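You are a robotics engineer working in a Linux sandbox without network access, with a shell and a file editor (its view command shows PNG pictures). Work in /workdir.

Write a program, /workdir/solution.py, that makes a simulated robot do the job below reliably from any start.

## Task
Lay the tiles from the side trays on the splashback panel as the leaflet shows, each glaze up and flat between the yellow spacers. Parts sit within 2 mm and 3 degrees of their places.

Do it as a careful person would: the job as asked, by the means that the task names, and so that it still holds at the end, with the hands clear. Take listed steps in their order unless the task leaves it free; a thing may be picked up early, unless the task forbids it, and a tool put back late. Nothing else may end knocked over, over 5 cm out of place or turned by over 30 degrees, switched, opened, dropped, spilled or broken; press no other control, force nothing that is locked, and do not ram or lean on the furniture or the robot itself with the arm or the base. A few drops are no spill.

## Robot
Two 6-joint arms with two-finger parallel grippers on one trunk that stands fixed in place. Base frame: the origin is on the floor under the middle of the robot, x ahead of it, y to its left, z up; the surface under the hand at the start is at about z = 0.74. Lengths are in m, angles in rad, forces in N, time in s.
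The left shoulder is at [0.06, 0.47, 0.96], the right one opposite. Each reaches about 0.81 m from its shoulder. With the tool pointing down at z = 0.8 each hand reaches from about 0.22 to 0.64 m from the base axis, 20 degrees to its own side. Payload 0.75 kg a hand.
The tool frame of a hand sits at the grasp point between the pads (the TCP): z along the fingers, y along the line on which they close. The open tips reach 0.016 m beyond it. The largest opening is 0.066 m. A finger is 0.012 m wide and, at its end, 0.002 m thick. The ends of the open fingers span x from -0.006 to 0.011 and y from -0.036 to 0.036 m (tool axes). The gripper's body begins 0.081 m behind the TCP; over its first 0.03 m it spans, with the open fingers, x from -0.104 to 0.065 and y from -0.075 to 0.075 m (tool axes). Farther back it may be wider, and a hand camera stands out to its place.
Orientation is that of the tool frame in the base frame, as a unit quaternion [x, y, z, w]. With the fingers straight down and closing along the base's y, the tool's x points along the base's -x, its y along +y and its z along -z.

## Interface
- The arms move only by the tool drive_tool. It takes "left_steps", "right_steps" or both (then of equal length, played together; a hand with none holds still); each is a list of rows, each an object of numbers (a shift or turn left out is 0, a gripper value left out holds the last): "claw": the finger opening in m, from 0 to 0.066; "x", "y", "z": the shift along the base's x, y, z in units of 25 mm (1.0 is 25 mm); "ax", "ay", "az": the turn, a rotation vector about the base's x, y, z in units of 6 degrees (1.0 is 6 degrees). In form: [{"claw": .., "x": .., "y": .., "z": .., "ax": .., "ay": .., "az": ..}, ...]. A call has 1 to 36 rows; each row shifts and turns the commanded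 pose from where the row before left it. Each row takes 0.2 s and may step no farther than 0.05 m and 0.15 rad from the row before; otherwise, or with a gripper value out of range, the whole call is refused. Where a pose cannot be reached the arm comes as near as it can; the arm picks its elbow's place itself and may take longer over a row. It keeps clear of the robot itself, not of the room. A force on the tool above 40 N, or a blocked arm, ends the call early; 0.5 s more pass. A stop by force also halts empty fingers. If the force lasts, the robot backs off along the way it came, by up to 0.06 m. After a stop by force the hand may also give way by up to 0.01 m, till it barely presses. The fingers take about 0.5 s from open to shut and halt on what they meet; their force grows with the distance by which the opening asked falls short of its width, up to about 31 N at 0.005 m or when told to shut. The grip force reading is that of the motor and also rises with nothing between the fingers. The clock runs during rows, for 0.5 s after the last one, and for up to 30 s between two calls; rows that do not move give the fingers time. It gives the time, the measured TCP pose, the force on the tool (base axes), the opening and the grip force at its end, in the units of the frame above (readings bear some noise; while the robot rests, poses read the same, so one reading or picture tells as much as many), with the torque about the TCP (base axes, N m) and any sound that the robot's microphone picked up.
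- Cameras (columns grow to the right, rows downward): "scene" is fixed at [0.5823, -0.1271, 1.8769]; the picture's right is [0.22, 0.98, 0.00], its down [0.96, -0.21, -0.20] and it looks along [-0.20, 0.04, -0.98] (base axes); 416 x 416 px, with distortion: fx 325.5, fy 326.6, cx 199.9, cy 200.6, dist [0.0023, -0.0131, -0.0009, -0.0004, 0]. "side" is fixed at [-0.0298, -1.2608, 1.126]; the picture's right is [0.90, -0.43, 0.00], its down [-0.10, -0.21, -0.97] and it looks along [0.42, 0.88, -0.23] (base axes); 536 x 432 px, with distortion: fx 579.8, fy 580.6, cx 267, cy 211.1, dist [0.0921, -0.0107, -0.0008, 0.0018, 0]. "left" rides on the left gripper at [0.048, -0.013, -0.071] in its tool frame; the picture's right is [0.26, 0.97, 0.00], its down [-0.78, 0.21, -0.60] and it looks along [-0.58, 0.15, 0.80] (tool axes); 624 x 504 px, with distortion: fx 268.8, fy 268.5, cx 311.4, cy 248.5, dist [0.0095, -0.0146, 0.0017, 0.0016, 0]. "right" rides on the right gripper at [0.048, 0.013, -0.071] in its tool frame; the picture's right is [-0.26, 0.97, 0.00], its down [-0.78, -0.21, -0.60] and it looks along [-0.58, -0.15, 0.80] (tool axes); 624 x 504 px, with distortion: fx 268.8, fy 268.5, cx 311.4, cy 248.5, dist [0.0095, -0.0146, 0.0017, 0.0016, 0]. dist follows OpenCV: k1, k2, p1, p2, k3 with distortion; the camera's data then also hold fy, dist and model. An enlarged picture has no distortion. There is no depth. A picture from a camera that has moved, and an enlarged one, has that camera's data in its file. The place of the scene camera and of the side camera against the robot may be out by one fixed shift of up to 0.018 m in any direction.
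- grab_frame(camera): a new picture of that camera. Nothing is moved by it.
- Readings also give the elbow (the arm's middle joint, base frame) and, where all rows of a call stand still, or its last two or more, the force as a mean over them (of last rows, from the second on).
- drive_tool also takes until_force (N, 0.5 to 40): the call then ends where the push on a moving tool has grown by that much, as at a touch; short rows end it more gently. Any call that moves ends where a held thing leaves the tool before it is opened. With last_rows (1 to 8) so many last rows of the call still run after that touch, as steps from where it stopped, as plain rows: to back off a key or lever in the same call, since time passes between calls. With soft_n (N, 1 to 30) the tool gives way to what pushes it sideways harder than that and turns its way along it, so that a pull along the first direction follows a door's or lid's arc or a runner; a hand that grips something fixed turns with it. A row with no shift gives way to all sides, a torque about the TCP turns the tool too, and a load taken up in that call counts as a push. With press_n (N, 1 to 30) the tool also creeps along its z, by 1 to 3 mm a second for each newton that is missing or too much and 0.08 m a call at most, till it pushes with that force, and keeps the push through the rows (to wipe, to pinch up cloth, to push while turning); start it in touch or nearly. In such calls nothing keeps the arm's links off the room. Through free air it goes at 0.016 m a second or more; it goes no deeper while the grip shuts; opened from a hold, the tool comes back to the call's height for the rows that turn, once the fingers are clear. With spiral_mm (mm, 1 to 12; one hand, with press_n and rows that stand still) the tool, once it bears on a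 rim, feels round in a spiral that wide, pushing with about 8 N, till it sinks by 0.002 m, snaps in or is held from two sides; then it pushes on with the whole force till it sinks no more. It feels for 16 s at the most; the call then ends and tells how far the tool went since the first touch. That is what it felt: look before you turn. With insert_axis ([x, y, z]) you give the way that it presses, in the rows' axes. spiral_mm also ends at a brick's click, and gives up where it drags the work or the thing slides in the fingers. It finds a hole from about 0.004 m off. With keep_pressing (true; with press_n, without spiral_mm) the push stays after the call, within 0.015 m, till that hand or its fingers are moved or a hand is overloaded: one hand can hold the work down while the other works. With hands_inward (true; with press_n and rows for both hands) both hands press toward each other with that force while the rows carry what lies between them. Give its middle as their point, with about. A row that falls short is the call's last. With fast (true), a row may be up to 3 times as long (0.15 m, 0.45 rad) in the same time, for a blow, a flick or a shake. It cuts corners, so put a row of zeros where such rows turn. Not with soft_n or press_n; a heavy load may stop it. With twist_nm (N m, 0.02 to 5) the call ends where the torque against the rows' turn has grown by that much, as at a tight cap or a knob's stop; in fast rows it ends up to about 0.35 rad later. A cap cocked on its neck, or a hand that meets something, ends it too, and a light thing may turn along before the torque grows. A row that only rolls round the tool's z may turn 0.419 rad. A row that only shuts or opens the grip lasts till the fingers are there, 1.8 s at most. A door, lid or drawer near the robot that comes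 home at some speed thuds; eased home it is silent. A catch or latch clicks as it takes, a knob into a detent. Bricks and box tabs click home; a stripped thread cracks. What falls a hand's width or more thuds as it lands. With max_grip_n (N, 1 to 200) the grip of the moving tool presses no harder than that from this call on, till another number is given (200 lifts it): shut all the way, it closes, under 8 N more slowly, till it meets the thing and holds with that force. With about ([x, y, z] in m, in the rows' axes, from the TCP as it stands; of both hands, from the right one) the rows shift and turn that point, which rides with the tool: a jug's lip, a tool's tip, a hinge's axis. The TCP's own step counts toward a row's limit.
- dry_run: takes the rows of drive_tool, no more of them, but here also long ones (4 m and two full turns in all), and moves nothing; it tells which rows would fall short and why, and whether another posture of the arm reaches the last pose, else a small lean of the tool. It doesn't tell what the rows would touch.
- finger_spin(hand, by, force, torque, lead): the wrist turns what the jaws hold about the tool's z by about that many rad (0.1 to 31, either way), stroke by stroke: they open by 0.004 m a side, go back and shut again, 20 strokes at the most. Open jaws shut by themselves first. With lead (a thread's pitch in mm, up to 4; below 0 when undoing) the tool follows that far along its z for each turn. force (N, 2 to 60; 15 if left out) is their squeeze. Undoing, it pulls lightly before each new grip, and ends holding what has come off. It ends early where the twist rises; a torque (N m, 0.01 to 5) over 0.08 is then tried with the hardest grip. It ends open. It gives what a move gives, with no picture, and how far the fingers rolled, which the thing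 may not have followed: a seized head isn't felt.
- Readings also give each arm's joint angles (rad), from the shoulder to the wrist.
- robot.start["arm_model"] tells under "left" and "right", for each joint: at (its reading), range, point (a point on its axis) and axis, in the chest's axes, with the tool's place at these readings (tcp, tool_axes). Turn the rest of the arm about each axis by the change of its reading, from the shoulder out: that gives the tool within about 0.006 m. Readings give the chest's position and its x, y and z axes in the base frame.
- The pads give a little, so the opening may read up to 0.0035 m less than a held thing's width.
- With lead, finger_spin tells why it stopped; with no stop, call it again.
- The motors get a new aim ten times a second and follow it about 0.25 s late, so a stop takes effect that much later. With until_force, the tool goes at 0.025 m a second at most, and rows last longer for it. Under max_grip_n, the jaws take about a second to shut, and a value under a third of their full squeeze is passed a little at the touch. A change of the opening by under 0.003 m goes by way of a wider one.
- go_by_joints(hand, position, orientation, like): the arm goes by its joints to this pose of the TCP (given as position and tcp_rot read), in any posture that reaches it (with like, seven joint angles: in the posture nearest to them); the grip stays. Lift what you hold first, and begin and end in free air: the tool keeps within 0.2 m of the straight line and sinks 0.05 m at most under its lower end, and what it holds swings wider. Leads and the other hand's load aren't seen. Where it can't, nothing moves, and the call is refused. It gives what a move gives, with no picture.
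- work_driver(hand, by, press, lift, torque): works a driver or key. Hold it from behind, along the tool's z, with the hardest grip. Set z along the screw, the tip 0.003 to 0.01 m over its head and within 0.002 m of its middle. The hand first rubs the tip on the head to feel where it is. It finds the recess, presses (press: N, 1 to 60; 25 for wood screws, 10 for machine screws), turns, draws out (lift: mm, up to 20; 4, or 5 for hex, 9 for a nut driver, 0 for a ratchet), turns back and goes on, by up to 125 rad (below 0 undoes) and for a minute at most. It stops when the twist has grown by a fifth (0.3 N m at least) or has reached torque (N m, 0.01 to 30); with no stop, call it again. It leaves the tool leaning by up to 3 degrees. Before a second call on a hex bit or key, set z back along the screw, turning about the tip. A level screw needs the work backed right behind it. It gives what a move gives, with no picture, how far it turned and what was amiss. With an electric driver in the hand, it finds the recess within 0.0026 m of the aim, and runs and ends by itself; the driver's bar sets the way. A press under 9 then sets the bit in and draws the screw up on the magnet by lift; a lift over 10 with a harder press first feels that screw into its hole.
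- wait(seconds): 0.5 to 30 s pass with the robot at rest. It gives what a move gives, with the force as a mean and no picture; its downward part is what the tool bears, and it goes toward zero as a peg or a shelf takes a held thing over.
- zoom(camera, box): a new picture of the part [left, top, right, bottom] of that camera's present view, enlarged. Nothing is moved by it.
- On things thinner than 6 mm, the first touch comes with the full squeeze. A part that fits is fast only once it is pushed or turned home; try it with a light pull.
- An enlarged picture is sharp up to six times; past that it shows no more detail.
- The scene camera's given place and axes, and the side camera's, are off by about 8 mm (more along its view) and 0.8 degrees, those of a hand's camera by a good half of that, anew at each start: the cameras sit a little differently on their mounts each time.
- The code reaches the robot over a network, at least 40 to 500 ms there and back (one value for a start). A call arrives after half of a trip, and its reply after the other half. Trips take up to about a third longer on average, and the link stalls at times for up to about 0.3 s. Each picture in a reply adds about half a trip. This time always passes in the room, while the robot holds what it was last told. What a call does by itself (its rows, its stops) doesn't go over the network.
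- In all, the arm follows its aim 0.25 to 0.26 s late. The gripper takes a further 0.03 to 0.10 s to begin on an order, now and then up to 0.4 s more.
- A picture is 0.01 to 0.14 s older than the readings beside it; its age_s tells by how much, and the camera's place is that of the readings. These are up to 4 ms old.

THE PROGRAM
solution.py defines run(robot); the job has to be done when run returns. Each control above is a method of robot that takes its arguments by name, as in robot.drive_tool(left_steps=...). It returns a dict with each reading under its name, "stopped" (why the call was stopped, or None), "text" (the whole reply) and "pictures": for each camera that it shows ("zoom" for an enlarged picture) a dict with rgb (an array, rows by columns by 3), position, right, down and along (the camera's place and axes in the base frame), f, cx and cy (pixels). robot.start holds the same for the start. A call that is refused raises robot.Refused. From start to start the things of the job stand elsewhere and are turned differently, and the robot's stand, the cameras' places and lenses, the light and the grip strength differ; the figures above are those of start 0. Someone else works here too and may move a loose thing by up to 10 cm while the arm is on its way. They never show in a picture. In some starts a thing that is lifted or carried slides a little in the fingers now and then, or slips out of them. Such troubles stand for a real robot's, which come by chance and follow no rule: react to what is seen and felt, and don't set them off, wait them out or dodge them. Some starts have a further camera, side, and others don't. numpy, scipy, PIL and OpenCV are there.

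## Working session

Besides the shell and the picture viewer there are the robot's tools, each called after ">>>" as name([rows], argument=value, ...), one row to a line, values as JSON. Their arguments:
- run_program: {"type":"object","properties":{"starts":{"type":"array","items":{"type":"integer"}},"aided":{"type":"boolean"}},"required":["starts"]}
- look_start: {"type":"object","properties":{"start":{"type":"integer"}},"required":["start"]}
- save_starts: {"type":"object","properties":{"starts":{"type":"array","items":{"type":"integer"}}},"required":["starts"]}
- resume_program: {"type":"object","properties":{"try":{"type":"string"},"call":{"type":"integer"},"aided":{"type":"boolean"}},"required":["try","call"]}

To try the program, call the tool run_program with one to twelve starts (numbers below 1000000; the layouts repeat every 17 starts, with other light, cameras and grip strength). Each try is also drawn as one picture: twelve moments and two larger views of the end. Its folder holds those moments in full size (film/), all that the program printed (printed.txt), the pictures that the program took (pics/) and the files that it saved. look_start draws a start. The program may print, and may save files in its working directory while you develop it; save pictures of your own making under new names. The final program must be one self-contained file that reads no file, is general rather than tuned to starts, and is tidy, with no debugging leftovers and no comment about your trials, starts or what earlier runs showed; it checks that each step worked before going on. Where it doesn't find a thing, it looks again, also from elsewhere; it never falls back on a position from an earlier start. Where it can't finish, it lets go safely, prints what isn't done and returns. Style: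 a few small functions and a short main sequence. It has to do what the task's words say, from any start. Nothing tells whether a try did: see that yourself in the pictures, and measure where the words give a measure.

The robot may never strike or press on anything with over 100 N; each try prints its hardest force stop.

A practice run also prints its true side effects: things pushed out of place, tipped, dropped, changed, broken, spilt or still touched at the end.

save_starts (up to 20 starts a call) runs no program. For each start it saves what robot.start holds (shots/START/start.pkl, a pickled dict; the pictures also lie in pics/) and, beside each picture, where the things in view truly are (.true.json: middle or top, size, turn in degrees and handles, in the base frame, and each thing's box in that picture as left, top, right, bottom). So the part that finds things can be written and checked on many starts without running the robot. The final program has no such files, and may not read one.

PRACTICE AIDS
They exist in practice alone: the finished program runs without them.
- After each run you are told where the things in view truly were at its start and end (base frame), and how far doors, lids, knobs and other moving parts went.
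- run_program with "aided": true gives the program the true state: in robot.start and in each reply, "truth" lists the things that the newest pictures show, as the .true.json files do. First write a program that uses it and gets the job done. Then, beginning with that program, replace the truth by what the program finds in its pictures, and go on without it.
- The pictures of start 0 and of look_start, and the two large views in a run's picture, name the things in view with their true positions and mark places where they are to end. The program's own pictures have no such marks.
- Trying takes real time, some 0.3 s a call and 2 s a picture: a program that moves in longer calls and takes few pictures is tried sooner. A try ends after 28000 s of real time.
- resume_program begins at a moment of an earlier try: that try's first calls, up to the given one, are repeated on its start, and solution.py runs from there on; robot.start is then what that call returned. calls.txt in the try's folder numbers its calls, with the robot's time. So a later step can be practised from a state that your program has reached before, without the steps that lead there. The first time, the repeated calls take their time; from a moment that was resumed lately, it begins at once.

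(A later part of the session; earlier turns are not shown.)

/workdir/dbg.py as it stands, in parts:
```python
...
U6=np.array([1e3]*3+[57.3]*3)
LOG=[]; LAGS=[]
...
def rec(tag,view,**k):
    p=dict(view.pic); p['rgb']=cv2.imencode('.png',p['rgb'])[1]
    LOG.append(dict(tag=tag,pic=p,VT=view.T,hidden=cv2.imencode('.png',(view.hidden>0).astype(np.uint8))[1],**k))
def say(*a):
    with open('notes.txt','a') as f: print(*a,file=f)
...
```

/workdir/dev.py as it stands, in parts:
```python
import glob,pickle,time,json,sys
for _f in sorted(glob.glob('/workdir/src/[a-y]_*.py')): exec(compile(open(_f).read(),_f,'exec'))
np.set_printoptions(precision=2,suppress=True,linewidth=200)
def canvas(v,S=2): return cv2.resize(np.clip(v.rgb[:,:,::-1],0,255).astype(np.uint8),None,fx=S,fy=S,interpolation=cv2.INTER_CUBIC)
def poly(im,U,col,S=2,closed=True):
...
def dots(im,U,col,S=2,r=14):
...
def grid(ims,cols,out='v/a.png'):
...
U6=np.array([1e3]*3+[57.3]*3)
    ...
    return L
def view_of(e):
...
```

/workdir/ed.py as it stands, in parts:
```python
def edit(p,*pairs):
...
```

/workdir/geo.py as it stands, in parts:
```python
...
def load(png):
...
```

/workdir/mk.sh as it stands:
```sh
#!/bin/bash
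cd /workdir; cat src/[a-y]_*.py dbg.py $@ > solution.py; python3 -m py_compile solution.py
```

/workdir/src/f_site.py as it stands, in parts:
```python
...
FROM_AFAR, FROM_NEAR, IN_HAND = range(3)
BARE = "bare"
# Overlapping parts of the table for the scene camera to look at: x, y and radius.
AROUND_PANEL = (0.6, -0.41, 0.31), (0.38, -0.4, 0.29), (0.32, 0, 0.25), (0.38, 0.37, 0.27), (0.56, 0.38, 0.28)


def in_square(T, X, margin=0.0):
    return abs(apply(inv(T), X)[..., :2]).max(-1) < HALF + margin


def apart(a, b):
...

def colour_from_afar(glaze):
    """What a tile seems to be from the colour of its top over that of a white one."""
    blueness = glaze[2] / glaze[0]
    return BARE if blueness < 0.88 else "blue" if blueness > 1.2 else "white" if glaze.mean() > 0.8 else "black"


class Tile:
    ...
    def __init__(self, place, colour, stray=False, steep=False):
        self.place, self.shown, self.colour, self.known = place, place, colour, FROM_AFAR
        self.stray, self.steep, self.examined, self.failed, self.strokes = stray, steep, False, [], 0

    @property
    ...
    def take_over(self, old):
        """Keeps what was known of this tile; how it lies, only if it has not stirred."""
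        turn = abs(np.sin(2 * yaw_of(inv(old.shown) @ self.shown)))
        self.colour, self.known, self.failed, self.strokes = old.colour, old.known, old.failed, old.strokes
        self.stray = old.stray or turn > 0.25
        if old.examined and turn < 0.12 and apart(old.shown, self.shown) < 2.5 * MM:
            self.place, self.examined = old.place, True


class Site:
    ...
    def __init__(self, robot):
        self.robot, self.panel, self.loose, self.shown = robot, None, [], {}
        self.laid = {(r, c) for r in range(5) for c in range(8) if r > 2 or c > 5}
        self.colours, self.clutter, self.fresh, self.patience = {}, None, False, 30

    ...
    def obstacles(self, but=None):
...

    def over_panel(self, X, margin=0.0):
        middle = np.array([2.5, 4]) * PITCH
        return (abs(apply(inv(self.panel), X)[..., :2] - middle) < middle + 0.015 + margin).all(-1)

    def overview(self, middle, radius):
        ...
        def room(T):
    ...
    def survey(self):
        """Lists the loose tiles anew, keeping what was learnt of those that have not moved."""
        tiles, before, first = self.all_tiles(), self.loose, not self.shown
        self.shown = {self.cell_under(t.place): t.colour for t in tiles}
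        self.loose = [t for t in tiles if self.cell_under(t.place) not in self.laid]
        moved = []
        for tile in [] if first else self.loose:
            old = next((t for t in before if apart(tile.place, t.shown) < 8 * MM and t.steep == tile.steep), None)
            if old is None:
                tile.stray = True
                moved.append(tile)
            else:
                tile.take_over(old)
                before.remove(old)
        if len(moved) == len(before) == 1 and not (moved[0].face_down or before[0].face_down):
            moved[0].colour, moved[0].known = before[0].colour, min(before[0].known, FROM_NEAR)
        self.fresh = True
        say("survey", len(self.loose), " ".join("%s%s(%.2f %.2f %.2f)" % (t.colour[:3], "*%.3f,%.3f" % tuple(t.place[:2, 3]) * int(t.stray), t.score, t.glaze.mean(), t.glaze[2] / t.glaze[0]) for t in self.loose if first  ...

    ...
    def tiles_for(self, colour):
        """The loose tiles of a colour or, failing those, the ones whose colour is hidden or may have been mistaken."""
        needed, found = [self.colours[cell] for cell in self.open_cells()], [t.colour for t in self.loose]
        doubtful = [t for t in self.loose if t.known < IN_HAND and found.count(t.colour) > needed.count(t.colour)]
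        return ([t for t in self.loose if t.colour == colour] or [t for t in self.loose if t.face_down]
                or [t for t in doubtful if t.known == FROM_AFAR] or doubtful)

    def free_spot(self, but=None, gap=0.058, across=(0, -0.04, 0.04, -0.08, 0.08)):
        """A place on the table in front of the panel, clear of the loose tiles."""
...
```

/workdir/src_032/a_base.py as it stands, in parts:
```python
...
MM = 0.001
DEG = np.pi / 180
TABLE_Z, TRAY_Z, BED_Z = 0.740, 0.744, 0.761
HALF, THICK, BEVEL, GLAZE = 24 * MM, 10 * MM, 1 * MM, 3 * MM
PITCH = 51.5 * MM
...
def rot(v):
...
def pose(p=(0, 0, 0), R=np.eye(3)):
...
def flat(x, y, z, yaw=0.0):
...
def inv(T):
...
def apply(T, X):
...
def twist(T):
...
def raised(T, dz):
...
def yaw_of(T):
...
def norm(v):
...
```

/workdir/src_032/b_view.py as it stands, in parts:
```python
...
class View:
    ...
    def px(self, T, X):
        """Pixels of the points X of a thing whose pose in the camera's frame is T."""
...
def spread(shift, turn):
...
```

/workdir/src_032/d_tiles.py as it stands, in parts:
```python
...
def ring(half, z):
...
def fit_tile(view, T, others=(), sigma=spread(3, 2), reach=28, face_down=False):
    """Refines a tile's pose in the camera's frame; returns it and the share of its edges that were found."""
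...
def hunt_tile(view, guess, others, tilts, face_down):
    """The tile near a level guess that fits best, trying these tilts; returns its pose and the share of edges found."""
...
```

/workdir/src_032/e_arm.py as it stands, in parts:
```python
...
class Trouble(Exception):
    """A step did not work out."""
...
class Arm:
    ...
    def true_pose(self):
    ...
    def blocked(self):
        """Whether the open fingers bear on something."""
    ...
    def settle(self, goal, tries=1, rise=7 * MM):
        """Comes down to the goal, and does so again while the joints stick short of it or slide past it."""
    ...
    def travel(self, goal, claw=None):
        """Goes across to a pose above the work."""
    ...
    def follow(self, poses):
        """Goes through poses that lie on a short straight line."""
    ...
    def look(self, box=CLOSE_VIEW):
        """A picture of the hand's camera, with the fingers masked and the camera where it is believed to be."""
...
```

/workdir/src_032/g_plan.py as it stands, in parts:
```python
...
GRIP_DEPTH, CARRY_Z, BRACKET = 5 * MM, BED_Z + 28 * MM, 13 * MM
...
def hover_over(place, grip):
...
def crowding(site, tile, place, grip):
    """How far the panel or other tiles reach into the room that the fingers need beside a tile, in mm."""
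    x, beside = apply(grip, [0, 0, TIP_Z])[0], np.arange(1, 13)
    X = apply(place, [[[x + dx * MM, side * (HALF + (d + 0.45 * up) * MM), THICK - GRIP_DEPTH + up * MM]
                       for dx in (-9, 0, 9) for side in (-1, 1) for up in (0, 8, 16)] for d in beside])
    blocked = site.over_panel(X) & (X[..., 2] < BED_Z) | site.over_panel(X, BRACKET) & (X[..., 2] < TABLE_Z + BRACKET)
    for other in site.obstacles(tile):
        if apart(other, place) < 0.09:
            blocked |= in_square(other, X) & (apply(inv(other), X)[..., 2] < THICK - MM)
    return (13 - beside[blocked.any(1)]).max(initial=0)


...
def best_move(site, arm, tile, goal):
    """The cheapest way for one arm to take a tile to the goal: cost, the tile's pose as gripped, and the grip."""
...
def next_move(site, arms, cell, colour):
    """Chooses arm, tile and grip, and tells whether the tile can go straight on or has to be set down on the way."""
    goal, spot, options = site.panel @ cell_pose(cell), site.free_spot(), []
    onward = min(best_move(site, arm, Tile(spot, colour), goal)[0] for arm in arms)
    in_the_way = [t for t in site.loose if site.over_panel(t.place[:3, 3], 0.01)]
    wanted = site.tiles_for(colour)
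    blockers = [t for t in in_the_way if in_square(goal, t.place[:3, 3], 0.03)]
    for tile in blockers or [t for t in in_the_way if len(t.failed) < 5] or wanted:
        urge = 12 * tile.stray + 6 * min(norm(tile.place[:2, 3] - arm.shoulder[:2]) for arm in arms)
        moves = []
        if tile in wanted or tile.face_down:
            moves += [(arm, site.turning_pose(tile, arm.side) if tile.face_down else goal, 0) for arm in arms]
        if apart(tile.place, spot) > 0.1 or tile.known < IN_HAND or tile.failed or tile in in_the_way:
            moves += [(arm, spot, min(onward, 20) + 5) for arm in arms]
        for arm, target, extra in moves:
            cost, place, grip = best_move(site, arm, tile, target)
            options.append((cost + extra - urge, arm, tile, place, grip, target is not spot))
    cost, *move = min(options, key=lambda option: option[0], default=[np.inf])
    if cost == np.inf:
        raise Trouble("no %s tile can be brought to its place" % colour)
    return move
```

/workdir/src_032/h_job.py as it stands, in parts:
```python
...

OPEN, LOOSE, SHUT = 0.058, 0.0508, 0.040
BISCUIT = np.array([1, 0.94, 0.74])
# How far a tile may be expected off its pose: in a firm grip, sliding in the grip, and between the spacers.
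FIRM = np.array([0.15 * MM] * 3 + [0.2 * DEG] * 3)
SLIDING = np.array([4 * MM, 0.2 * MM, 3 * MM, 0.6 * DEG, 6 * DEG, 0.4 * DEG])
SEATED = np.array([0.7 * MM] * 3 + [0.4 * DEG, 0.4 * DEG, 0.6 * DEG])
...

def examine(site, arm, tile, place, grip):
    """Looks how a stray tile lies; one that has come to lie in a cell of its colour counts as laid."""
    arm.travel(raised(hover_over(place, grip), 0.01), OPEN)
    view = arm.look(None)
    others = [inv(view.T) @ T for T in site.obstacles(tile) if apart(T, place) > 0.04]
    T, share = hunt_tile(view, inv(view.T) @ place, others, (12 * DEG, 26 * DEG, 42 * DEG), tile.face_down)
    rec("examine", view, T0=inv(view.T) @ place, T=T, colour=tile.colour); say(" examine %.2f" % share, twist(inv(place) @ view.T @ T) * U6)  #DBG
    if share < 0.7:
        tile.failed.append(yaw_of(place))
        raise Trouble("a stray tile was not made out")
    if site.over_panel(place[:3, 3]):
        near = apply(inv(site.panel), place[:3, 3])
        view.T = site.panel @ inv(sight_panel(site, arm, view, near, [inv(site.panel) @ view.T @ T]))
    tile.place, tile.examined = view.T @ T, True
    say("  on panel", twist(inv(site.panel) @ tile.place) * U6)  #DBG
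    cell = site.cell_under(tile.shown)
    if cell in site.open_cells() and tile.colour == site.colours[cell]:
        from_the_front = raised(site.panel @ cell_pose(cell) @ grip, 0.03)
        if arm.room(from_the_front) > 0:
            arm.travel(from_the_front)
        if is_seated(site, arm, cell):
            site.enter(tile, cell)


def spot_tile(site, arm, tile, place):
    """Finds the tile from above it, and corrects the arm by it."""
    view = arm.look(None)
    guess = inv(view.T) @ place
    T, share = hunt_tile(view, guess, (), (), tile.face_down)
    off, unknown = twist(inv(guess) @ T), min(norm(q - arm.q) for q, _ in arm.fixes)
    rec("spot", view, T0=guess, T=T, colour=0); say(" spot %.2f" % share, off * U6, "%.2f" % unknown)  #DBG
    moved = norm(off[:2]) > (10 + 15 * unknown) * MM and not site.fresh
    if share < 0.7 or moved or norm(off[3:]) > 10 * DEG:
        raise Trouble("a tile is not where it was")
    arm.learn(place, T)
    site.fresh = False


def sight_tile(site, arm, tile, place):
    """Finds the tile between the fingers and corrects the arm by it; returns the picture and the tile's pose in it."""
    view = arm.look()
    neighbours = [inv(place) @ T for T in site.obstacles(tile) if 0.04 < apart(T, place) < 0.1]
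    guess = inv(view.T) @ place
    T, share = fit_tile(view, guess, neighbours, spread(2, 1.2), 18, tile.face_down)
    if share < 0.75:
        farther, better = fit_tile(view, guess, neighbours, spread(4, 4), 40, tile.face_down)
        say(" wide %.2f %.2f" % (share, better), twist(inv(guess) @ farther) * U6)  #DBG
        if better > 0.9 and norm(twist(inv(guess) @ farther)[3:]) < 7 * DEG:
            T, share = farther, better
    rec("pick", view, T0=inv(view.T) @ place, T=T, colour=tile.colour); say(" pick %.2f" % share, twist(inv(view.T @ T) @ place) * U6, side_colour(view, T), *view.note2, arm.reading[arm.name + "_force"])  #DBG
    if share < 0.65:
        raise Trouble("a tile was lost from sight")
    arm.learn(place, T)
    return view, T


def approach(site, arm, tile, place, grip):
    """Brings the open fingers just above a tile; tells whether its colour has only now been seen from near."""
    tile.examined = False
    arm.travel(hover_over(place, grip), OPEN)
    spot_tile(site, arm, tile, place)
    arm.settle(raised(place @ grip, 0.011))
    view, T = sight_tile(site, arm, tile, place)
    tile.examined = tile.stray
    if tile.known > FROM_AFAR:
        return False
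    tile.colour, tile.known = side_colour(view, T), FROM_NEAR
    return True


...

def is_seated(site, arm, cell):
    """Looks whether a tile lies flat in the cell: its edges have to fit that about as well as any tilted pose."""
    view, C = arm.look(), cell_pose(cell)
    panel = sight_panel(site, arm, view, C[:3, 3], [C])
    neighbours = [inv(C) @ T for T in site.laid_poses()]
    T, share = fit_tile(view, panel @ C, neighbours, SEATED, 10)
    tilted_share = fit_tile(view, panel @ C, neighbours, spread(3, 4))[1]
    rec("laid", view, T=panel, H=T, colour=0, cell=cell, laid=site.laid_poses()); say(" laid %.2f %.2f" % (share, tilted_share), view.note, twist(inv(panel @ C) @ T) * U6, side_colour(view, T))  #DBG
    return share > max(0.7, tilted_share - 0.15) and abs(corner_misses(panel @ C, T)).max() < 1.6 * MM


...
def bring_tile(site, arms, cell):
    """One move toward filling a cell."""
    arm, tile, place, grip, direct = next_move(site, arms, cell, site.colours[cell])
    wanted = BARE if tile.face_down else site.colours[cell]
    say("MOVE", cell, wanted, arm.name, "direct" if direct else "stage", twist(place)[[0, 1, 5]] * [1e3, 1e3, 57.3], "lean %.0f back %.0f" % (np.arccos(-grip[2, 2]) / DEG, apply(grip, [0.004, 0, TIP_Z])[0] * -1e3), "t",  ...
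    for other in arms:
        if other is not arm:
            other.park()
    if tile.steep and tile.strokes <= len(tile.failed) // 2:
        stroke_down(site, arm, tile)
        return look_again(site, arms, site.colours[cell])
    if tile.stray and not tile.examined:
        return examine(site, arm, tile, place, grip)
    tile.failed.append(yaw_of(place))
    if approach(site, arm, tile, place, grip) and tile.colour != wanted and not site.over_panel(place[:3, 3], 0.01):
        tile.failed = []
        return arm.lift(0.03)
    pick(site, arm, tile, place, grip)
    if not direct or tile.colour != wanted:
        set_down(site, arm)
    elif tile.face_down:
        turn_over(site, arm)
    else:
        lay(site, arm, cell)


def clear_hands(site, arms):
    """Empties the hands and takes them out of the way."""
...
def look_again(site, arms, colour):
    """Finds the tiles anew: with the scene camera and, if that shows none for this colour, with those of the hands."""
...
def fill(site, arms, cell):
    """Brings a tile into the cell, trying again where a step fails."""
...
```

View /workdir/v/a.png

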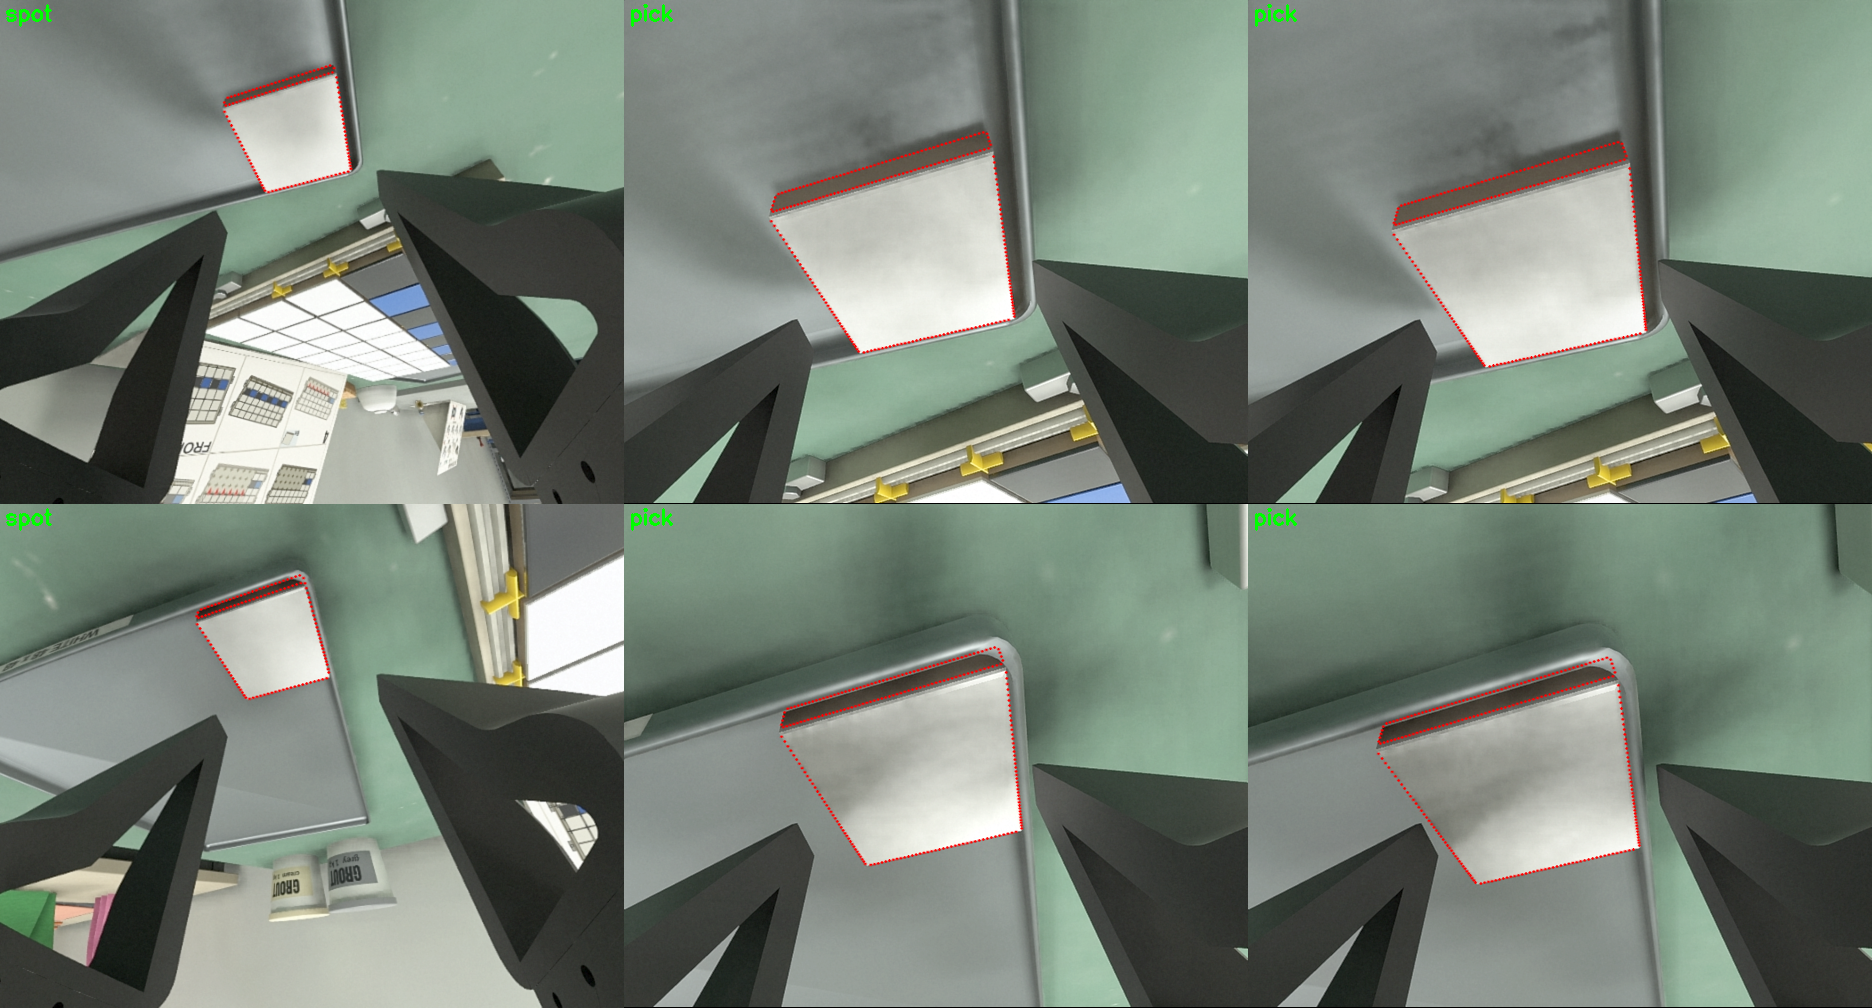

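```bash
cd /workdir && ls shots | head -80 | tr '\n' ' '; f=$(ls shots/1001/pics/*scene*.true.json); python3 - <<E
import json
d=json.load(open("$f"))
d=d if isinstance(d,list) else d.get('things',d)
for t in d: print(str(t)[:230])
E
grep -m1 "^survey" runs/033_start101/notes.txt | cut -c1-100; cat runs/033_start101/printed.txt | tail -5
```

```text
0 1 10 1001 1002 1003 1004 1005 1006 1007 1008 1009 1010 1011 1012 1013 1014 1015 1016 1017 1018 1019 1020 1021 1022 1023 1024 1025 1026 1027 1028 1029 1030 1031 1032 1033 1034 1035 1036 1037 1038 1039 1040 1041 1042 1043 1044 1045 1046 1047 1048 1049 1050 1051 1052 1053 1054 1055 1056 1057 1058 1059 11 12 13 14 15 16 2 3 4 45 5 6 7 8 9 {'name': 'small black tile', 'centre': [0.535, 0.385, 0.749], 'size': [0.048, 0.048, 0.01], 'yaw': -65.0, 'tilt': 0, 'foot_top_z': [0.744, 0.754], 'box': [61, 290, 86, 314]}
{'name': 'small black tile', 'centre': [0.468, 0.356, 0.749], 'size': [0.048, 0.048, 0.01], 'yaw': -66.0, 'tilt': 0, 'foot_top_z': [0.744, 0.754], 'box': [88, 299, 113, 324]}
{'name': 'small black tile', 'centre': [0.402, 0.327, 0.749], 'size': [0.048, 0.048, 0.01], 'yaw': -67.0, 'tilt': 0, 'foot_top_z': [0.744, 0.754], 'box': [114, 309, 139, 334]}
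{'name': 'small blue tile', 'centre': [0.505, 0.45, 0.749], 'size': [0.048, 0.048, 0.01], 'yaw': -69.0, 'tilt': 0, 'foot_top_z': [0.744, 0.754], 'box': [50, 316, 76, 342]}
{'name': 'small blue tile', 'centre': [0.439, 0.421, 0.749], 'size': [0.048, 0.048, 0.01], 'yaw': -67.0, 'tilt': 0, 'foot_top_z': [0.744, 0.754], 'box': [76, 326, 102, 352]}
{'name': 'small blue tile', 'centre': [0.375, 0.392, 0.749], 'size': [0.048, 0.048, 0.01], 'yaw': -65.0, 'tilt': 0, 'foot_top_z': [0.744, 0.754], 'box': [102, 336, 128, 361]}
{'name': 'small white tile', 'centre': [0.721, -0.439, 0.749], 'size': [0.048, 0.048, 0.01], 'yaw': -95.0, 'tilt': 0, 'foot_top_z': [0.744, 0.754], 'box': [225, 43, 249, 64]}
{'name': 'small white tile', 'centre': [0.648, -0.433, 0.749], 'size': [0.048, 0.048, 0.01], 'yaw': -95.0, 'tilt': 0, 'foot_top_z': [0.744, 0.754], 'box': [242, 59, 266, 81]}
{'name': 'small white tile', 'centre': [0.578, -0.428, 0.749], 'size': [0.048, 0.048, 0.01], 'yaw': -97.0, 'tilt': 0, 'foot_top_z': [0.744, 0.754], 'box': [259, 75, 282, 97]}
{'name': 'small white tile', 'centre': [0.506, -0.421, 0.749], 'size': [0.048, 0.048, 0.01], 'yaw': -98.0, 'tilt': 0, 'foot_top_z': [0.744, 0.754], 'box': [277, 91, 300, 114]}
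{'name': 'small white tile', 'centre': [0.725, -0.367, 0.749], 'size': [0.048, 0.048, 0.01], 'yaw': -92.0, 'tilt': 0, 'foot_top_z': [0.744, 0.754], 'box': [207, 58, 231, 79]}
{'name': 'small white tile', 'centre': [0.653, -0.361, 0.749], 'size': [0.048, 0.048, 0.01], 'yaw': -96.0, 'tilt': 0, 'foot_top_z': [0.744, 0.754], 'box': [224, 74, 248, 96]}
{'name': 'small white tile', 'centre': [0.584, -0.356, 0.749], 'size': [0.048, 0.048, 0.01], 'yaw': -93.0, 'tilt': 0, 'foot_top_z': [0.744, 0.754], 'box': [241, 90, 265, 112]}
{'name': 'small white tile', 'centre': [0.512, -0.35, 0.749], 'size': [0.048, 0.048, 0.01], 'yaw': -97.0, 'tilt': 0, 'foot_top_z': [0.744, 0.754], 'box': [259, 106, 282, 129]}
{'name': 'small white tile', 'centre': [0.731, -0.297, 0.749], 'size': [0.048, 0.048, 0.01], 'yaw': -94.0, 'tilt': 0, 'foot_top_z': [0.744, 0.754], 'box': [190, 71, 213, 94]}
{'name': 'small white tile', 'centre': [0.66, -0.291, 0.749], 'size': [0.048, 0.048, 0.01], 'yaw': -94.0, 'tilt': 0, 'foot_top_z': [0.744, 0.754], 'box': [207, 88, 230, 110]}
survey 18 whi(0.70 1.04 1.05) blu(0.68 0.69 2.35) whi(0.68 1.03 1.01) blu(0.67 0.73 2.11) bla(0.67 0
(0, 0) the fingers did not get down beside a tile
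(0, 0) the fingers did not close on a tile
Not done: 1 tiles are not laid, as the fingers did not close on a tile.
Not done: the white tile of row 0, column 0.
laid 17
```

```bash
cd /workdir && cat > t49.py <<'E'
from dev import *
ims=[]
for s in (101,99,100):
    L=load('runs/033_start%d'%s)
    S=[e for e in L if e['tag']=='survey']
    P=[]
    for e in S[:6]:
        for sc,pl,g in e['found']:
            if pl[2,3]<0.75 and all(apart(pl,q)>0.03 for q in P): P.append(pl)
    for side,k in ((-1,1),(1,5)):
        Q=[p for p in P if p[1,3]*side>0.1]
        (x,y),size,deg=cv2.minAreaRect(np.float32([T[:2,3] for T in Q]))
        T=flat(x,y,TRAY_Z,deg*DEG); h=np.array(size)/2
        print(s,len(Q),h*1e3,deg)
        v=view_of(S[k]); im=canvas(v,1.5)
        for m,c in ((.036,(0,0,255)),):
            poly(im,v.px(inv(v.T)@T,ring(1,0)*[*(h+m),0]+[0,0,.008]),c,1.5)
        u=v.px(inv(v.T)@T,np.zeros((1,3)))[0]*1.5
        a,b=max(int(u[1])-230,0),max(int(u[0])-200,0)
        ims.append(im[a:a+460,b:b+400])
        if side<0:
            last=[pl for e in S[-6:] for sc,pl,g in e['found'] if pl[2,3]<0.75 and sc>.5]
            for pl in last: print('  last',(abs(apply(inv(T),pl[:3,3])[:2])-h)*1e3)
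grid(ims,3)
E
python3 t49.py
```

```text
101 12 [ 76.17 113.47] 67.91281127929688
  last [13.03 11.76]
  last [14.15 11.68]
101 6 [71.5  35.85] 15.780766487121582
99 12 [ 71.8  106.92] 81.52886962890625
  last [ 63.39 -74.71]
  last [ 62.15 -74.4 ]
  last [ 63.22 -74.06]
99 6 [71.26 43.36] 7.275004863739014
100 12 [ 71.5  107.01] 85.0302505493164
  last [ 76.62 -49.09]
  last [ 76.54 -50.42]
  last [ 75.95 -49.47]
100 6 [73.02 35.26] 23.120851516723633
```

View /workdir/v/a.png

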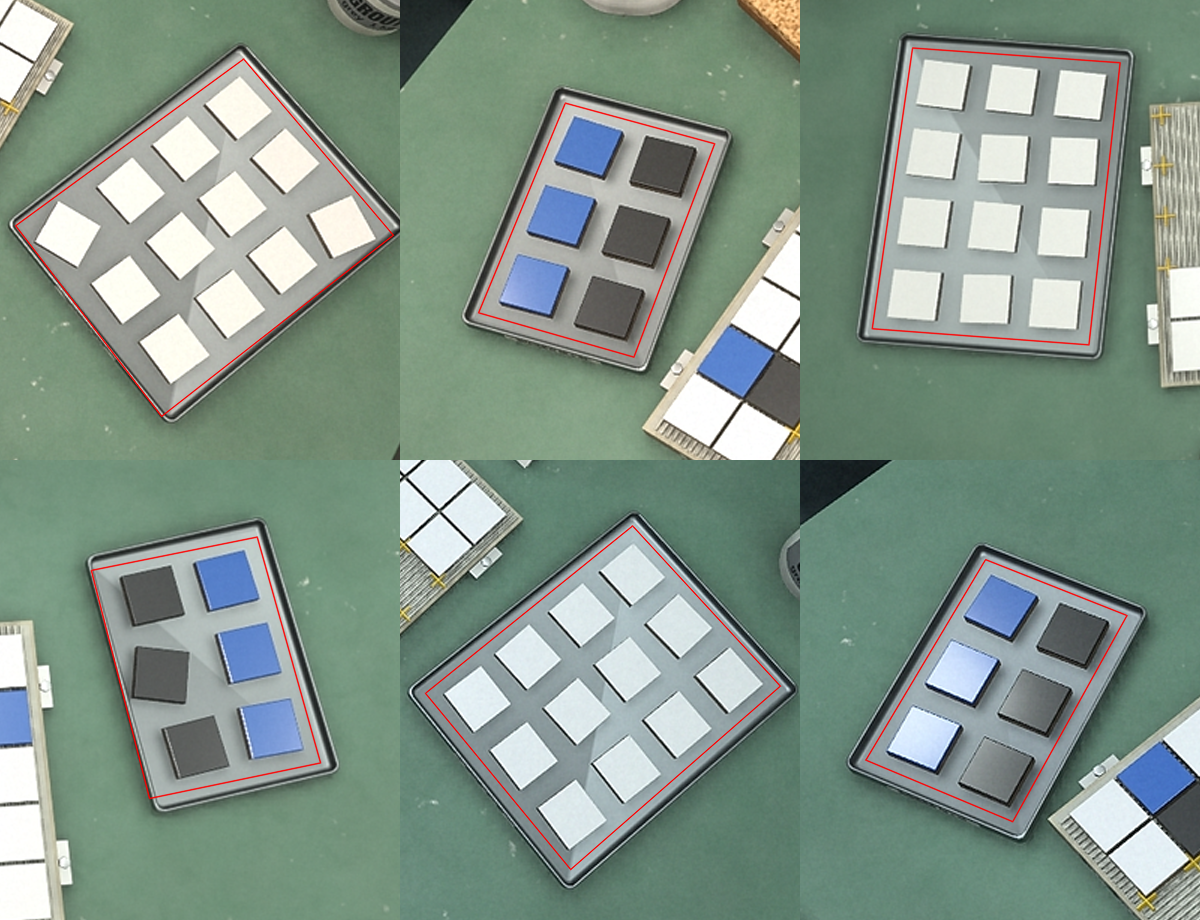

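```bash
cd /workdir && cat > e6.py <<'E'
from ed import edit
edit('src/f_site.py',
('''def in_square(T, X, margin=0.0):
    return abs(apply(inv(T), X)[..., :2]).max(-1) < HALF + margin
''','''def outside(T, X, half=HALF):
    """How far points lie outside the outline of a tile, or of another rectangle, at T."""
    return (abs(apply(inv(T), X)[..., :2]) - half).max(-1)
'''),
('''def colour_from_afar(glaze):''','''def tray_around(places):
    """The pose of a tray and the half lengths of its rim, from the grid of tiles in it."""
    centres, turns = np.array([T[:3, 3] for T in places]), np.exp(4j * np.array([yaw_of(T) for T in places]))
    yaw = np.angle(np.median(turns.real) + 1j * np.median(turns.imag)) / 4
    T = flat(*centres.mean(0)[:2], TRAY_Z, yaw)
    return T, np.sqrt(3 * apply(inv(T), centres)[:, :2].var(0) + (TRAY_PITCH / 2) ** 2) + 0.01


def colour_from_afar(glaze):'''),
('''BARE = "bare"
''','''BARE = "bare"
TRAY_PITCH, RIM_Z = 0.072, 0.752
'''),
('''        self.robot, self.panel, self.loose, self.shown = robot, None, [], {}''',
 '''        self.robot, self.panel, self.trays, self.loose, self.shown = robot, None, [], [], {}'''),
('''    def over_panel(self, X, margin=0.0):
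        middle = np.array([2.5, 4]) * PITCH
        return (abs(apply(inv(self.panel), X)[..., :2] - middle) < middle + 0.015 + margin).all(-1)
''','''    def off_panel(self, X):
        middle = np.array([2.5, 4]) * PITCH
        return outside(self.panel @ flat(*middle, 0), X, middle + 0.015)

    def over_panel(self, X, margin=0.0):
        return self.off_panel(X) < margin

    def off_rims(self, X):
        return np.min([np.ones(X.shape[:-1])] + [abs(outside(T, X, half)) for T, half in self.trays], 0)

    def elbow_room(self, tile, X):
        """How far points lie from the panel, the trays' rims and all tiles but this one."""
        gaps = [outside(t.place, X) for t in self.loose if t is not tile]
        return np.min(gaps + [self.off_panel(X), self.off_rims(X)], 0)
'''),
('''        moved = []
        for tile in [] if first else self.loose:''','''        for side in (-1, 1) if first else ():
            places = [t.place for t in self.loose if t.place[1, 3] * side > 0.1]
            self.trays += [tray_around(places)] if places else []
        moved = []
        for tile in [] if first else self.loose:'''),
('''        self.stray, self.steep, self.examined, self.failed, self.strokes = stray, steep, False, [], 0
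''','''        self.stray, self.steep, self.examined = stray, steep, False
        self.failed, self.unclear, self.strokes = [], 0, 0
'''),
('''        self.colour, self.known, self.failed, self.strokes = old.colour, old.known, old.failed, old.strokes
        self.stray = old.stray or turn > 0.25
''','''        self.colour, self.known, self.stray = old.colour, old.known, old.stray or turn > 0.25
        self.failed, self.unclear, self.strokes = old.failed, old.unclear, old.strokes
'''),
('''        doubtful = [t for t in self.loose if t.known < IN_HAND and found.count(t.colour) > needed.count(t.colour)]
        return ([t for t in self.loose if t.colour == colour] or [t for t in self.loose if t.face_down]
                or [t for t in doubtful if t.known == FROM_AFAR] or doubtful)
''','''        doubtful = [t for t in self.loose if t.known < IN_HAND and found.count(t.colour) > needed.count(t.colour)]
        ranks = {t: 2 + t.known for t in doubtful}
        ranks.update({t: int(t.face_down) for t in self.loose if t.face_down or t.colour == colour})
        return [t for t in ranks if ranks[t] + t.unclear == min(rank + u.unclear for u, rank in ranks.items())]
'''))
edit('src/g_plan.py',
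('''    """How far the panel or other tiles reach into the room that the fingers need beside a tile, in mm."""''',
 '''    """How far the panel, a rim or other tiles reach into the room that the fingers need beside a tile, in mm."""'''),
('''    for other in site.obstacles(tile):
        if apart(other, place) < 0.09:
            blocked |= in_square(other, X) & (apply(inv(other), X)[..., 2] < THICK - MM)
    return (13 - beside[blocked.any(1)]).max(initial=0)
''','''    blocked |= (site.off_rims(X) < 2 * MM) & (X[..., 2] < RIM_Z)
    for other in site.obstacles(tile):
        if apart(other, place) < 0.09:
            blocked |= (outside(other, X) < 0) & (apply(inv(other), X)[..., 2] < THICK - MM)
    return (13 - beside[blocked.any(1)]).max(initial=0)


def way_out(site, tile, place, grip):
    """The shift that frees a tile which is hemmed in or could not be gripped, the best one not yet tried; or None."""
    turns, middle = np.arange(8) * np.pi / 4, place[:3, 3]
    shifts = 0.022 * np.c_[np.cos(turns), np.sin(turns), 0 * turns] @ rot([0, 0, yaw_of(place)]).T
    gains = site.elbow_room(tile, middle + shifts) - site.elbow_room(tile, middle)
    best = np.argsort(-gains)[tile.strokes % 3]
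    hemmed_in = crowding(site, tile, place, grip) > 6 and gains[best] > 6 * MM
    return shifts[best] if tile.strokes < hemmed_in + len(tile.failed) // 2 and not site.over_panel(middle) else None
'''),
('''if in_square(goal, t.place[:3, 3], 0.03)]''','''if outside(goal, t.place[:3, 3]) < 0.03]'''),
('''    for tile in blockers or [t for t in in_the_way if len(t.failed) < 5] or wanted:
        urge = 12 * tile.stray + ''','''    for tile in blockers or [t for t in in_the_way if len(t.failed) + 2 * t.unclear < 5] or wanted:
        urge = 12 * tile.stray - 12 * tile.unclear + '''))
edit('src/h_job.py',
('''BISCUIT = np.array([1, 0.94, 0.74])
''','''BISCUIT = np.array([1, 0.94, 0.74])
# What a tray's rim or the panel's edge may hide of a tile behind it, as another tile in that tile's frame.
SCREEN = pose((-2 * HALF, 0, 8 * MM))
'''),
('''def examine(site, arm, tile, place, grip):
    """Looks how a stray tile lies; one that has come to lie in a cell of its colour counts as laid."""
    arm.travel(raised(hover_over(place, grip), 0.01), OPEN)
    view = arm.look(None)
    others = [inv(view.T) @ T for T in site.obstacles(tile) if apart(T, place) > 0.04]
    T, share = hunt_tile(view, inv(view.T) @ place, others, (12 * DEG, 26 * DEG, 42 * DEG), tile.face_down)
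    rec("examine", view, T0=inv(view.T) @ place, T=T, colour=tile.colour); say(" examine %.2f" % share, twist(inv(place) @ view.T @ T) * U6)  #DBG
    if share < 0.7:
        tile.failed.append(yaw_of(place))
        raise Trouble("a stray tile was not made out")
''','''def make_out(site, arm, tile, place, grip):
    """Looks at a tile from one side after the other till it shows clearly; returns the picture and its pose in it."""
    for turn in (0, 1, -1):
        side = place @ flat(0, 0, 0, turn * np.pi / 2)
        lookout = raised(hover_over(side, grip), 0.01 + 0.015 * (tile.unclear % 3))
        if turn and (abs(yaw_of(side)) > 2.3 or arm.room(lookout) < 0):
            continue
        arm.travel(lookout, OPEN)
        view = arm.look(None)
        others = [inv(view.T) @ T for T in site.obstacles(tile) if apart(T, place) > 0.04]
        T, share = hunt_tile(view, inv(view.T) @ side, others, (12 * DEG, 26 * DEG, 42 * DEG), tile.face_down)
        rec("examine", view, T0=inv(view.T) @ side, T=T, colour=tile.colour); say(" examine %d %.2f" % (turn, share), twist(inv(side) @ view.T @ T) * U6)  #DBG
        if share > max(0.86 - 0.08 * tile.unclear, 0.72):
            return view, T
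    tile.unclear += 1
    raise Trouble("a stray tile was not made out")


def examine(site, arm, tile, place, grip):
    """Looks how a stray tile lies; one that has come to lie in a cell of its colour counts as laid."""
    view, T = make_out(site, arm, tile, place, grip)
'''),
('''    """Finds the tile from above it, and corrects the arm by it."""
    view = arm.look(None)
    guess = inv(view.T) @ place
    T, share = hunt_tile(view, guess, (), (), tile.face_down)
''','''    """Goes above the tile, finds it and corrects the arm by it."""
    arm.travel(hover_over(place, grip), OPEN)
    view = arm.look(None)
    guess = inv(view.T) @ place
    T, share = hunt_tile(view, guess, (), (), tile.face_down)
    if share < 0.8 and tile.stray:
        screened, better = hunt_tile(view, guess, [guess @ SCREEN], (), tile.face_down)
        say(" screened %.2f %.2f" % (share, better))  #DBG
        T, share = (screened, better) if better > 0.88 else (T, share)
'''),
('''def spot_tile(site, arm, tile, place):''','''def spot_tile(site, arm, tile, place, grip):'''),
('''    if share < 0.75:
        farther, better = fit_tile(view, guess, neighbours, spread(4, 4), 40, tile.face_down)
        say(" wide %.2f %.2f" % (share, better), twist(inv(guess) @ farther) * U6)  #DBG
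        if better > 0.9 and norm(twist(inv(guess) @ farther)[3:]) < 7 * DEG:
            T, share = farther, better
''','''    for screens, sigma, reach in ([], spread(4, 4), 40), ([SCREEN], spread(3, 1.2), 28):
        if share < 0.75:
            other, better = fit_tile(view, guess, neighbours + screens, sigma, reach, tile.face_down)
            say(" wide %d %.2f %.2f" % (len(screens), share, better), twist(inv(guess) @ other) * U6)  #DBG
            if better > 0.88 and norm(twist(inv(guess) @ other)[3:]) < 7 * DEG:
                T, share = other, better
'''),
('''    arm.travel(hover_over(place, grip), OPEN)
    spot_tile(site, arm, tile, place)
    arm.settle(raised(place @ grip, 0.011))''','''    spot_tile(site, arm, tile, place, grip)
    arm.settle(raised(place @ grip, 0.011))'''),
('''    if tile.known > FROM_AFAR:
        return False''','''    if tile.known > FROM_AFAR or tile.stray:
        return False'''),
('''def is_seated(site, arm, cell):''','''def drag(site, arm, tile, place, grip, shift):
    """Drags a tile aside, with the fingertips pressing on its top."""
    tile.strokes, tile.examined = tile.strokes + 1, False
    spot_tile(site, arm, tile, place, grip)
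    top = raised(place, GRIP_DEPTH) @ grip
    arm.grip(0.02)
    arm.settle(raised(top, -PRESS), 2, 0.015)
    rec("tip", arm.look(None)); say("DRAG", shift * 1e3, (arm.true_pose() - top)[:3, 3] * 1e3, arm.reading[arm.name + "_force"])  #DBG
    arm.follow([pose(t * shift) @ raised(top, -PRESS) for t in np.linspace(0, 1, 6)])
    rec("tip", arm.look(None)); say(" dragged", (arm.true_pose() - top)[:3, 3] * 1e3, arm.reading[arm.name + "_force"])  #DBG


def is_seated(site, arm, cell):'''),
('''OPEN, LOOSE, SHUT = 0.058, 0.0508, 0.040
''','''OPEN, LOOSE, SHUT = 0.058, 0.0508, 0.040
PRESS = 4 * MM
'''),
('''    if tile.steep and tile.strokes <= len(tile.failed) // 2:''','''    if tile.steep and tile.strokes <= tile.unclear + len(tile.failed) // 2:'''),
('''    tile.failed.append(yaw_of(place))
    if approach(''','''    shift = way_out(site, tile, place, grip)
    if shift is not None:
        drag(site, arm, tile, place, grip, shift)
        return look_again(site, arms, site.colours[cell])
    tile.failed.append(yaw_of(place))
    if approach('''))
E
python3 e6.py && grep -n in_square src/* ; cat > sab5.py <<'E'

# dev only: drags tiles into the trays' corners, then lays them
def lay_all(site, arms):
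    global PRESS
    dice = np.random.default_rng(int(site.panel[0, 3] * 1e6))
    LOG[:] = [e for e in LOG if e["tag"] == "survey"][:6]
    for T, half in site.trays:
        corners = apply(T, ring(1, 0) * [*(half - .02), 0])
        for corner in sorted(corners, key=lambda c: c[0])[:2]:
            arm = arms[int(corner[1] > 0)]
            tile = min(site.loose, key=lambda t: norm(t.place[:3, 3] - corner))
            cost, place, grip = best_move(site, arm, tile, site.free_spot())
            if place is None: continue
            shift = (corner - place[:3, 3]) * [1, 1, 0]
            PRESS = dice.choice([2, 4, 6]) * MM
            say("SAB press", PRESS, "from", place[:2, 3] * 1e3, "to", corner[:2] * 1e3)
            try: drag(site, arm, tile, place, grip, shift)
            except Trouble as t: say("sab trouble", t)
            look_again(site, arms, "white")
    PRESS = 4 * MM
    for cell in [c for c in site.colours if c[0] == 2][:2] + [(1, 5), (1, 4)]:
        fill(site, arms, cell)
    clear_hands(site, arms); site.survey()
    print("loose", len(site.loose), "stray", [(t.colour, t.steep) for t in site.loose if t.stray])
    site.colours = {}
E
./mk.sh sab5.py
```

```text
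(no output)
```

>>> run_program(starts=[101,99,100])

```text
start 101: the program ran to its end; ended at 345 s after 194 calls; force stops 0; side effects: none; picture: runs/034_start101/film.png
truly, at the start (base frame, m): small black tile middle [0.623, 0.39, 0.749], turned -73.0 degrees; small black tile middle [0.553, 0.37, 0.749], turned -74.0 degrees; small black tile middle [0.483, 0.35, 0.749], turned -75.0 degrees; small blue tile middle [0.603, 0.458, 0.749], turned -77.0 degrees; small blue tile middle [0.533, 0.439, 0.749], turned -75.0 degrees; small blue tile middle [0.465, 0.419, 0.749], turned -73.0 degrees; small white tile middle [0.644, -0.508, 0.749], turned -125.0 degrees; small white tile middle [0.582, -0.472, 0.749], turned -111.0 degrees; small white tile middle [0.516, -0.448, 0.749], turned -113.0 degrees; small white tile middle [0.449, -0.421, 0.749], turned -114.0 degrees; small white tile middle [0.675, -0.431, 0.749], turned -108.0 degrees; small white tile middle [0.607, -0.405, 0.749], turned -112.0 degrees; small white tile middle [0.542, -0.38, 0.749], turned -109.0 degrees; small white tile middle [0.475, -0.354, 0.749], turned -113.0 degrees; small white tile middle [0.7, -0.365, 0.749], turned -110.0 degrees; small white tile middle [0.633, -0.339, 0.749], turned -110.0 degrees
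truly, at the end (base frame, m): small black tile middle [0.495, 0.065, 0.766], turned -90.0 degrees; small black tile middle [0.553, 0.37, 0.749], turned -74.0 degrees; small black tile middle [0.475, 0.327, 0.749], turned -75.0 degrees; small blue tile middle [0.496, 0.118, 0.766], turned -90.0 degrees; small blue tile middle [0.533, 0.439, 0.749], turned -75.0 degrees; small blue tile middle [0.466, 0.419, 0.749], turned -73.0 degrees; small white tile middle [0.644, -0.508, 0.749], turned -125.0 degrees; small white tile middle [0.582, -0.472, 0.749], turned -111.0 degrees; small white tile middle [0.516, -0.448, 0.749], turned -113.0 degrees; small white tile middle [0.448, -0.422, 0.749], turned -114.0 degrees; small white tile middle [0.547, 0.066, 0.766], turned -90.0 degrees; small white tile middle [0.607, -0.405, 0.749], turned -112.0 degrees; small white tile middle [0.542, -0.38, 0.749], turned -109.0 degrees; small white tile middle [0.475, -0.354, 0.749], turned -113.0 degrees; small white tile middle [0.7, -0.365, 0.749], turned -110.0 degrees; small white tile middle [0.633, -0.339, 0.749], turned -110.0 degrees
loose 14 stray [('black', False)]
laid 4

start 99: the program ran to its end; ended at 402 s after 200 calls; force stops 0; side effects: none; picture: runs/034_start99/film.png
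truly, at the start (base frame, m): small black tile middle [0.532, 0.296, 0.749], turned -80.0 degrees; small black tile middle [0.464, 0.273, 0.749], turned -11.0 degrees; small black tile middle [0.389, 0.274, 0.749], turned -81.0 degrees; small blue tile middle [0.52, 0.367, 0.749], turned -84.0 degrees; small blue tile middle [0.449, 0.356, 0.749], turned -82.0 degrees; small blue tile middle [0.38, 0.345, 0.749], turned -80.0 degrees; small white tile middle [0.581, -0.523, 0.749], turned -99.0 degrees; small white tile middle [0.509, -0.512, 0.749], turned -99.0 degrees; small white tile middle [0.439, -0.503, 0.749], turned -100.0 degrees; small white tile middle [0.368, -0.492, 0.749], turned -101.0 degrees; small white tile middle [0.59, -0.451, 0.749], turned -95.0 degrees; small white tile middle [0.518, -0.441, 0.749], turned -99.0 degrees; small white tile middle [0.449, -0.431, 0.749], turned -96.0 degrees; small white tile middle [0.378, -0.421, 0.749], turned -100.0 degrees; small white tile middle [0.6, -0.382, 0.749], turned -97.0 degrees; small white tile middle [0.529, -0.372, 0.749], turned -97.0 degrees
truly, at the end (base frame, m): small black tile middle [0.532, 0.296, 0.749], turned -80.0 degrees; small black tile middle [0.464, 0.273, 0.749], turned -11.0 degrees; small black tile middle [0.496, -0.035, 0.766], turned -91.0 degrees; small blue tile middle [0.495, 0.018, 0.766], turned 0.0 degrees; small blue tile middle [0.449, 0.356, 0.749], turned -82.0 degrees; small blue tile middle [0.38, 0.344, 0.749], turned -81.0 degrees; small white tile middle [0.581, -0.523, 0.749], turned -99.0 degrees; small white tile middle [0.509, -0.512, 0.749], turned -99.0 degrees; small white tile middle [0.439, -0.503, 0.749], turned -100.0 degrees; small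 white tile middle [0.368, -0.492, 0.749], turned -101.0 degrees; small white tile middle [0.546, -0.035, 0.766], turned 180.0 degrees; small white tile middle [0.519, -0.441, 0.749], turned -99.0 degrees; small white tile middle [0.45, -0.431, 0.749], turned -96.0 degrees; small white tile middle [0.378, -0.421, 0.749], turned -100.0 degrees; small white tile middle [0.547, 0.018, 0.766], turned -90.0 degrees; small white tile middle [0.529, -0.372, 0.749], turned -97.0 degrees
loose 14 stray []
laid 4

start 100: the program ran to its end; ended at 348 s after 198 calls; force stops 1, the hardest at 40 N; side effects: none; picture: runs/034_start100/film.png
truly, at the start (base frame, m): small black tile middle [0.535, 0.385, 0.749], turned -65.0 degrees; small black tile middle [0.468, 0.356, 0.749], turned -66.0 degrees; small black tile middle [0.402, 0.327, 0.749], turned -67.0 degrees; small blue tile middle [0.505, 0.45, 0.749], turned -69.0 degrees; small blue tile middle [0.439, 0.421, 0.749], turned -67.0 degrees; small blue tile middle [0.375, 0.392, 0.749], turned -65.0 degrees; small white tile middle [0.721, -0.439, 0.749], turned -95.0 degrees; small white tile middle [0.648, -0.433, 0.749], turned -95.0 degrees; small white tile middle [0.578, -0.428, 0.749], turned -97.0 degrees; small white tile middle [0.506, -0.421, 0.749], turned -98.0 degrees; small white tile middle [0.725, -0.367, 0.749], turned -92.0 degrees; small white tile middle [0.653, -0.361, 0.749], turned -96.0 degrees; small white tile middle [0.584, -0.356, 0.749], turned -93.0 degrees; small white tile middle [0.512, -0.35, 0.749], turned -97.0 degrees; small white tile middle [0.731, -0.297, 0.749], turned -94.0 degrees; small white tile middle [0.66, -0.291, 0.749], turned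 -94.0 degrees
truly, at the end (base frame, m): small black tile middle [0.495, 0.065, 0.766], turned -90.0 degrees; small black tile middle [0.468, 0.356, 0.749], turned -66.0 degrees; small black tile middle [0.39, 0.304, 0.749], turned -67.0 degrees; small blue tile middle [0.495, 0.118, 0.766], turned -90.0 degrees; small blue tile middle [0.439, 0.421, 0.749], turned -67.0 degrees; small blue tile middle [0.354, 0.404, 0.749], turned -65.0 degrees; small white tile middle [0.721, -0.438, 0.749], turned -95.0 degrees; small white tile middle [0.648, -0.433, 0.749], turned -95.0 degrees; small white tile middle [0.578, -0.428, 0.749], turned -97.0 degrees; small white tile middle [0.49, -0.436, 0.749], turned -99.0 degrees; small white tile middle [0.547, -0.037, 0.766], turned -90.0 degrees; small white tile middle [0.653, -0.361, 0.749], turned -96.0 degrees; small white tile middle [0.584, -0.356, 0.749], turned -93.0 degrees; small white tile middle [0.512, -0.35, 0.749], turned -97.0 degrees; small white tile middle [0.548, 0.015, 0.766], turned -90.0 degrees; small white tile middle [0.66, -0.291, 0.749], turned -94.0 degrees
loose 14 stray [('white', False), ('white', False), ('white', False), ('black', False)]
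laid 4
```

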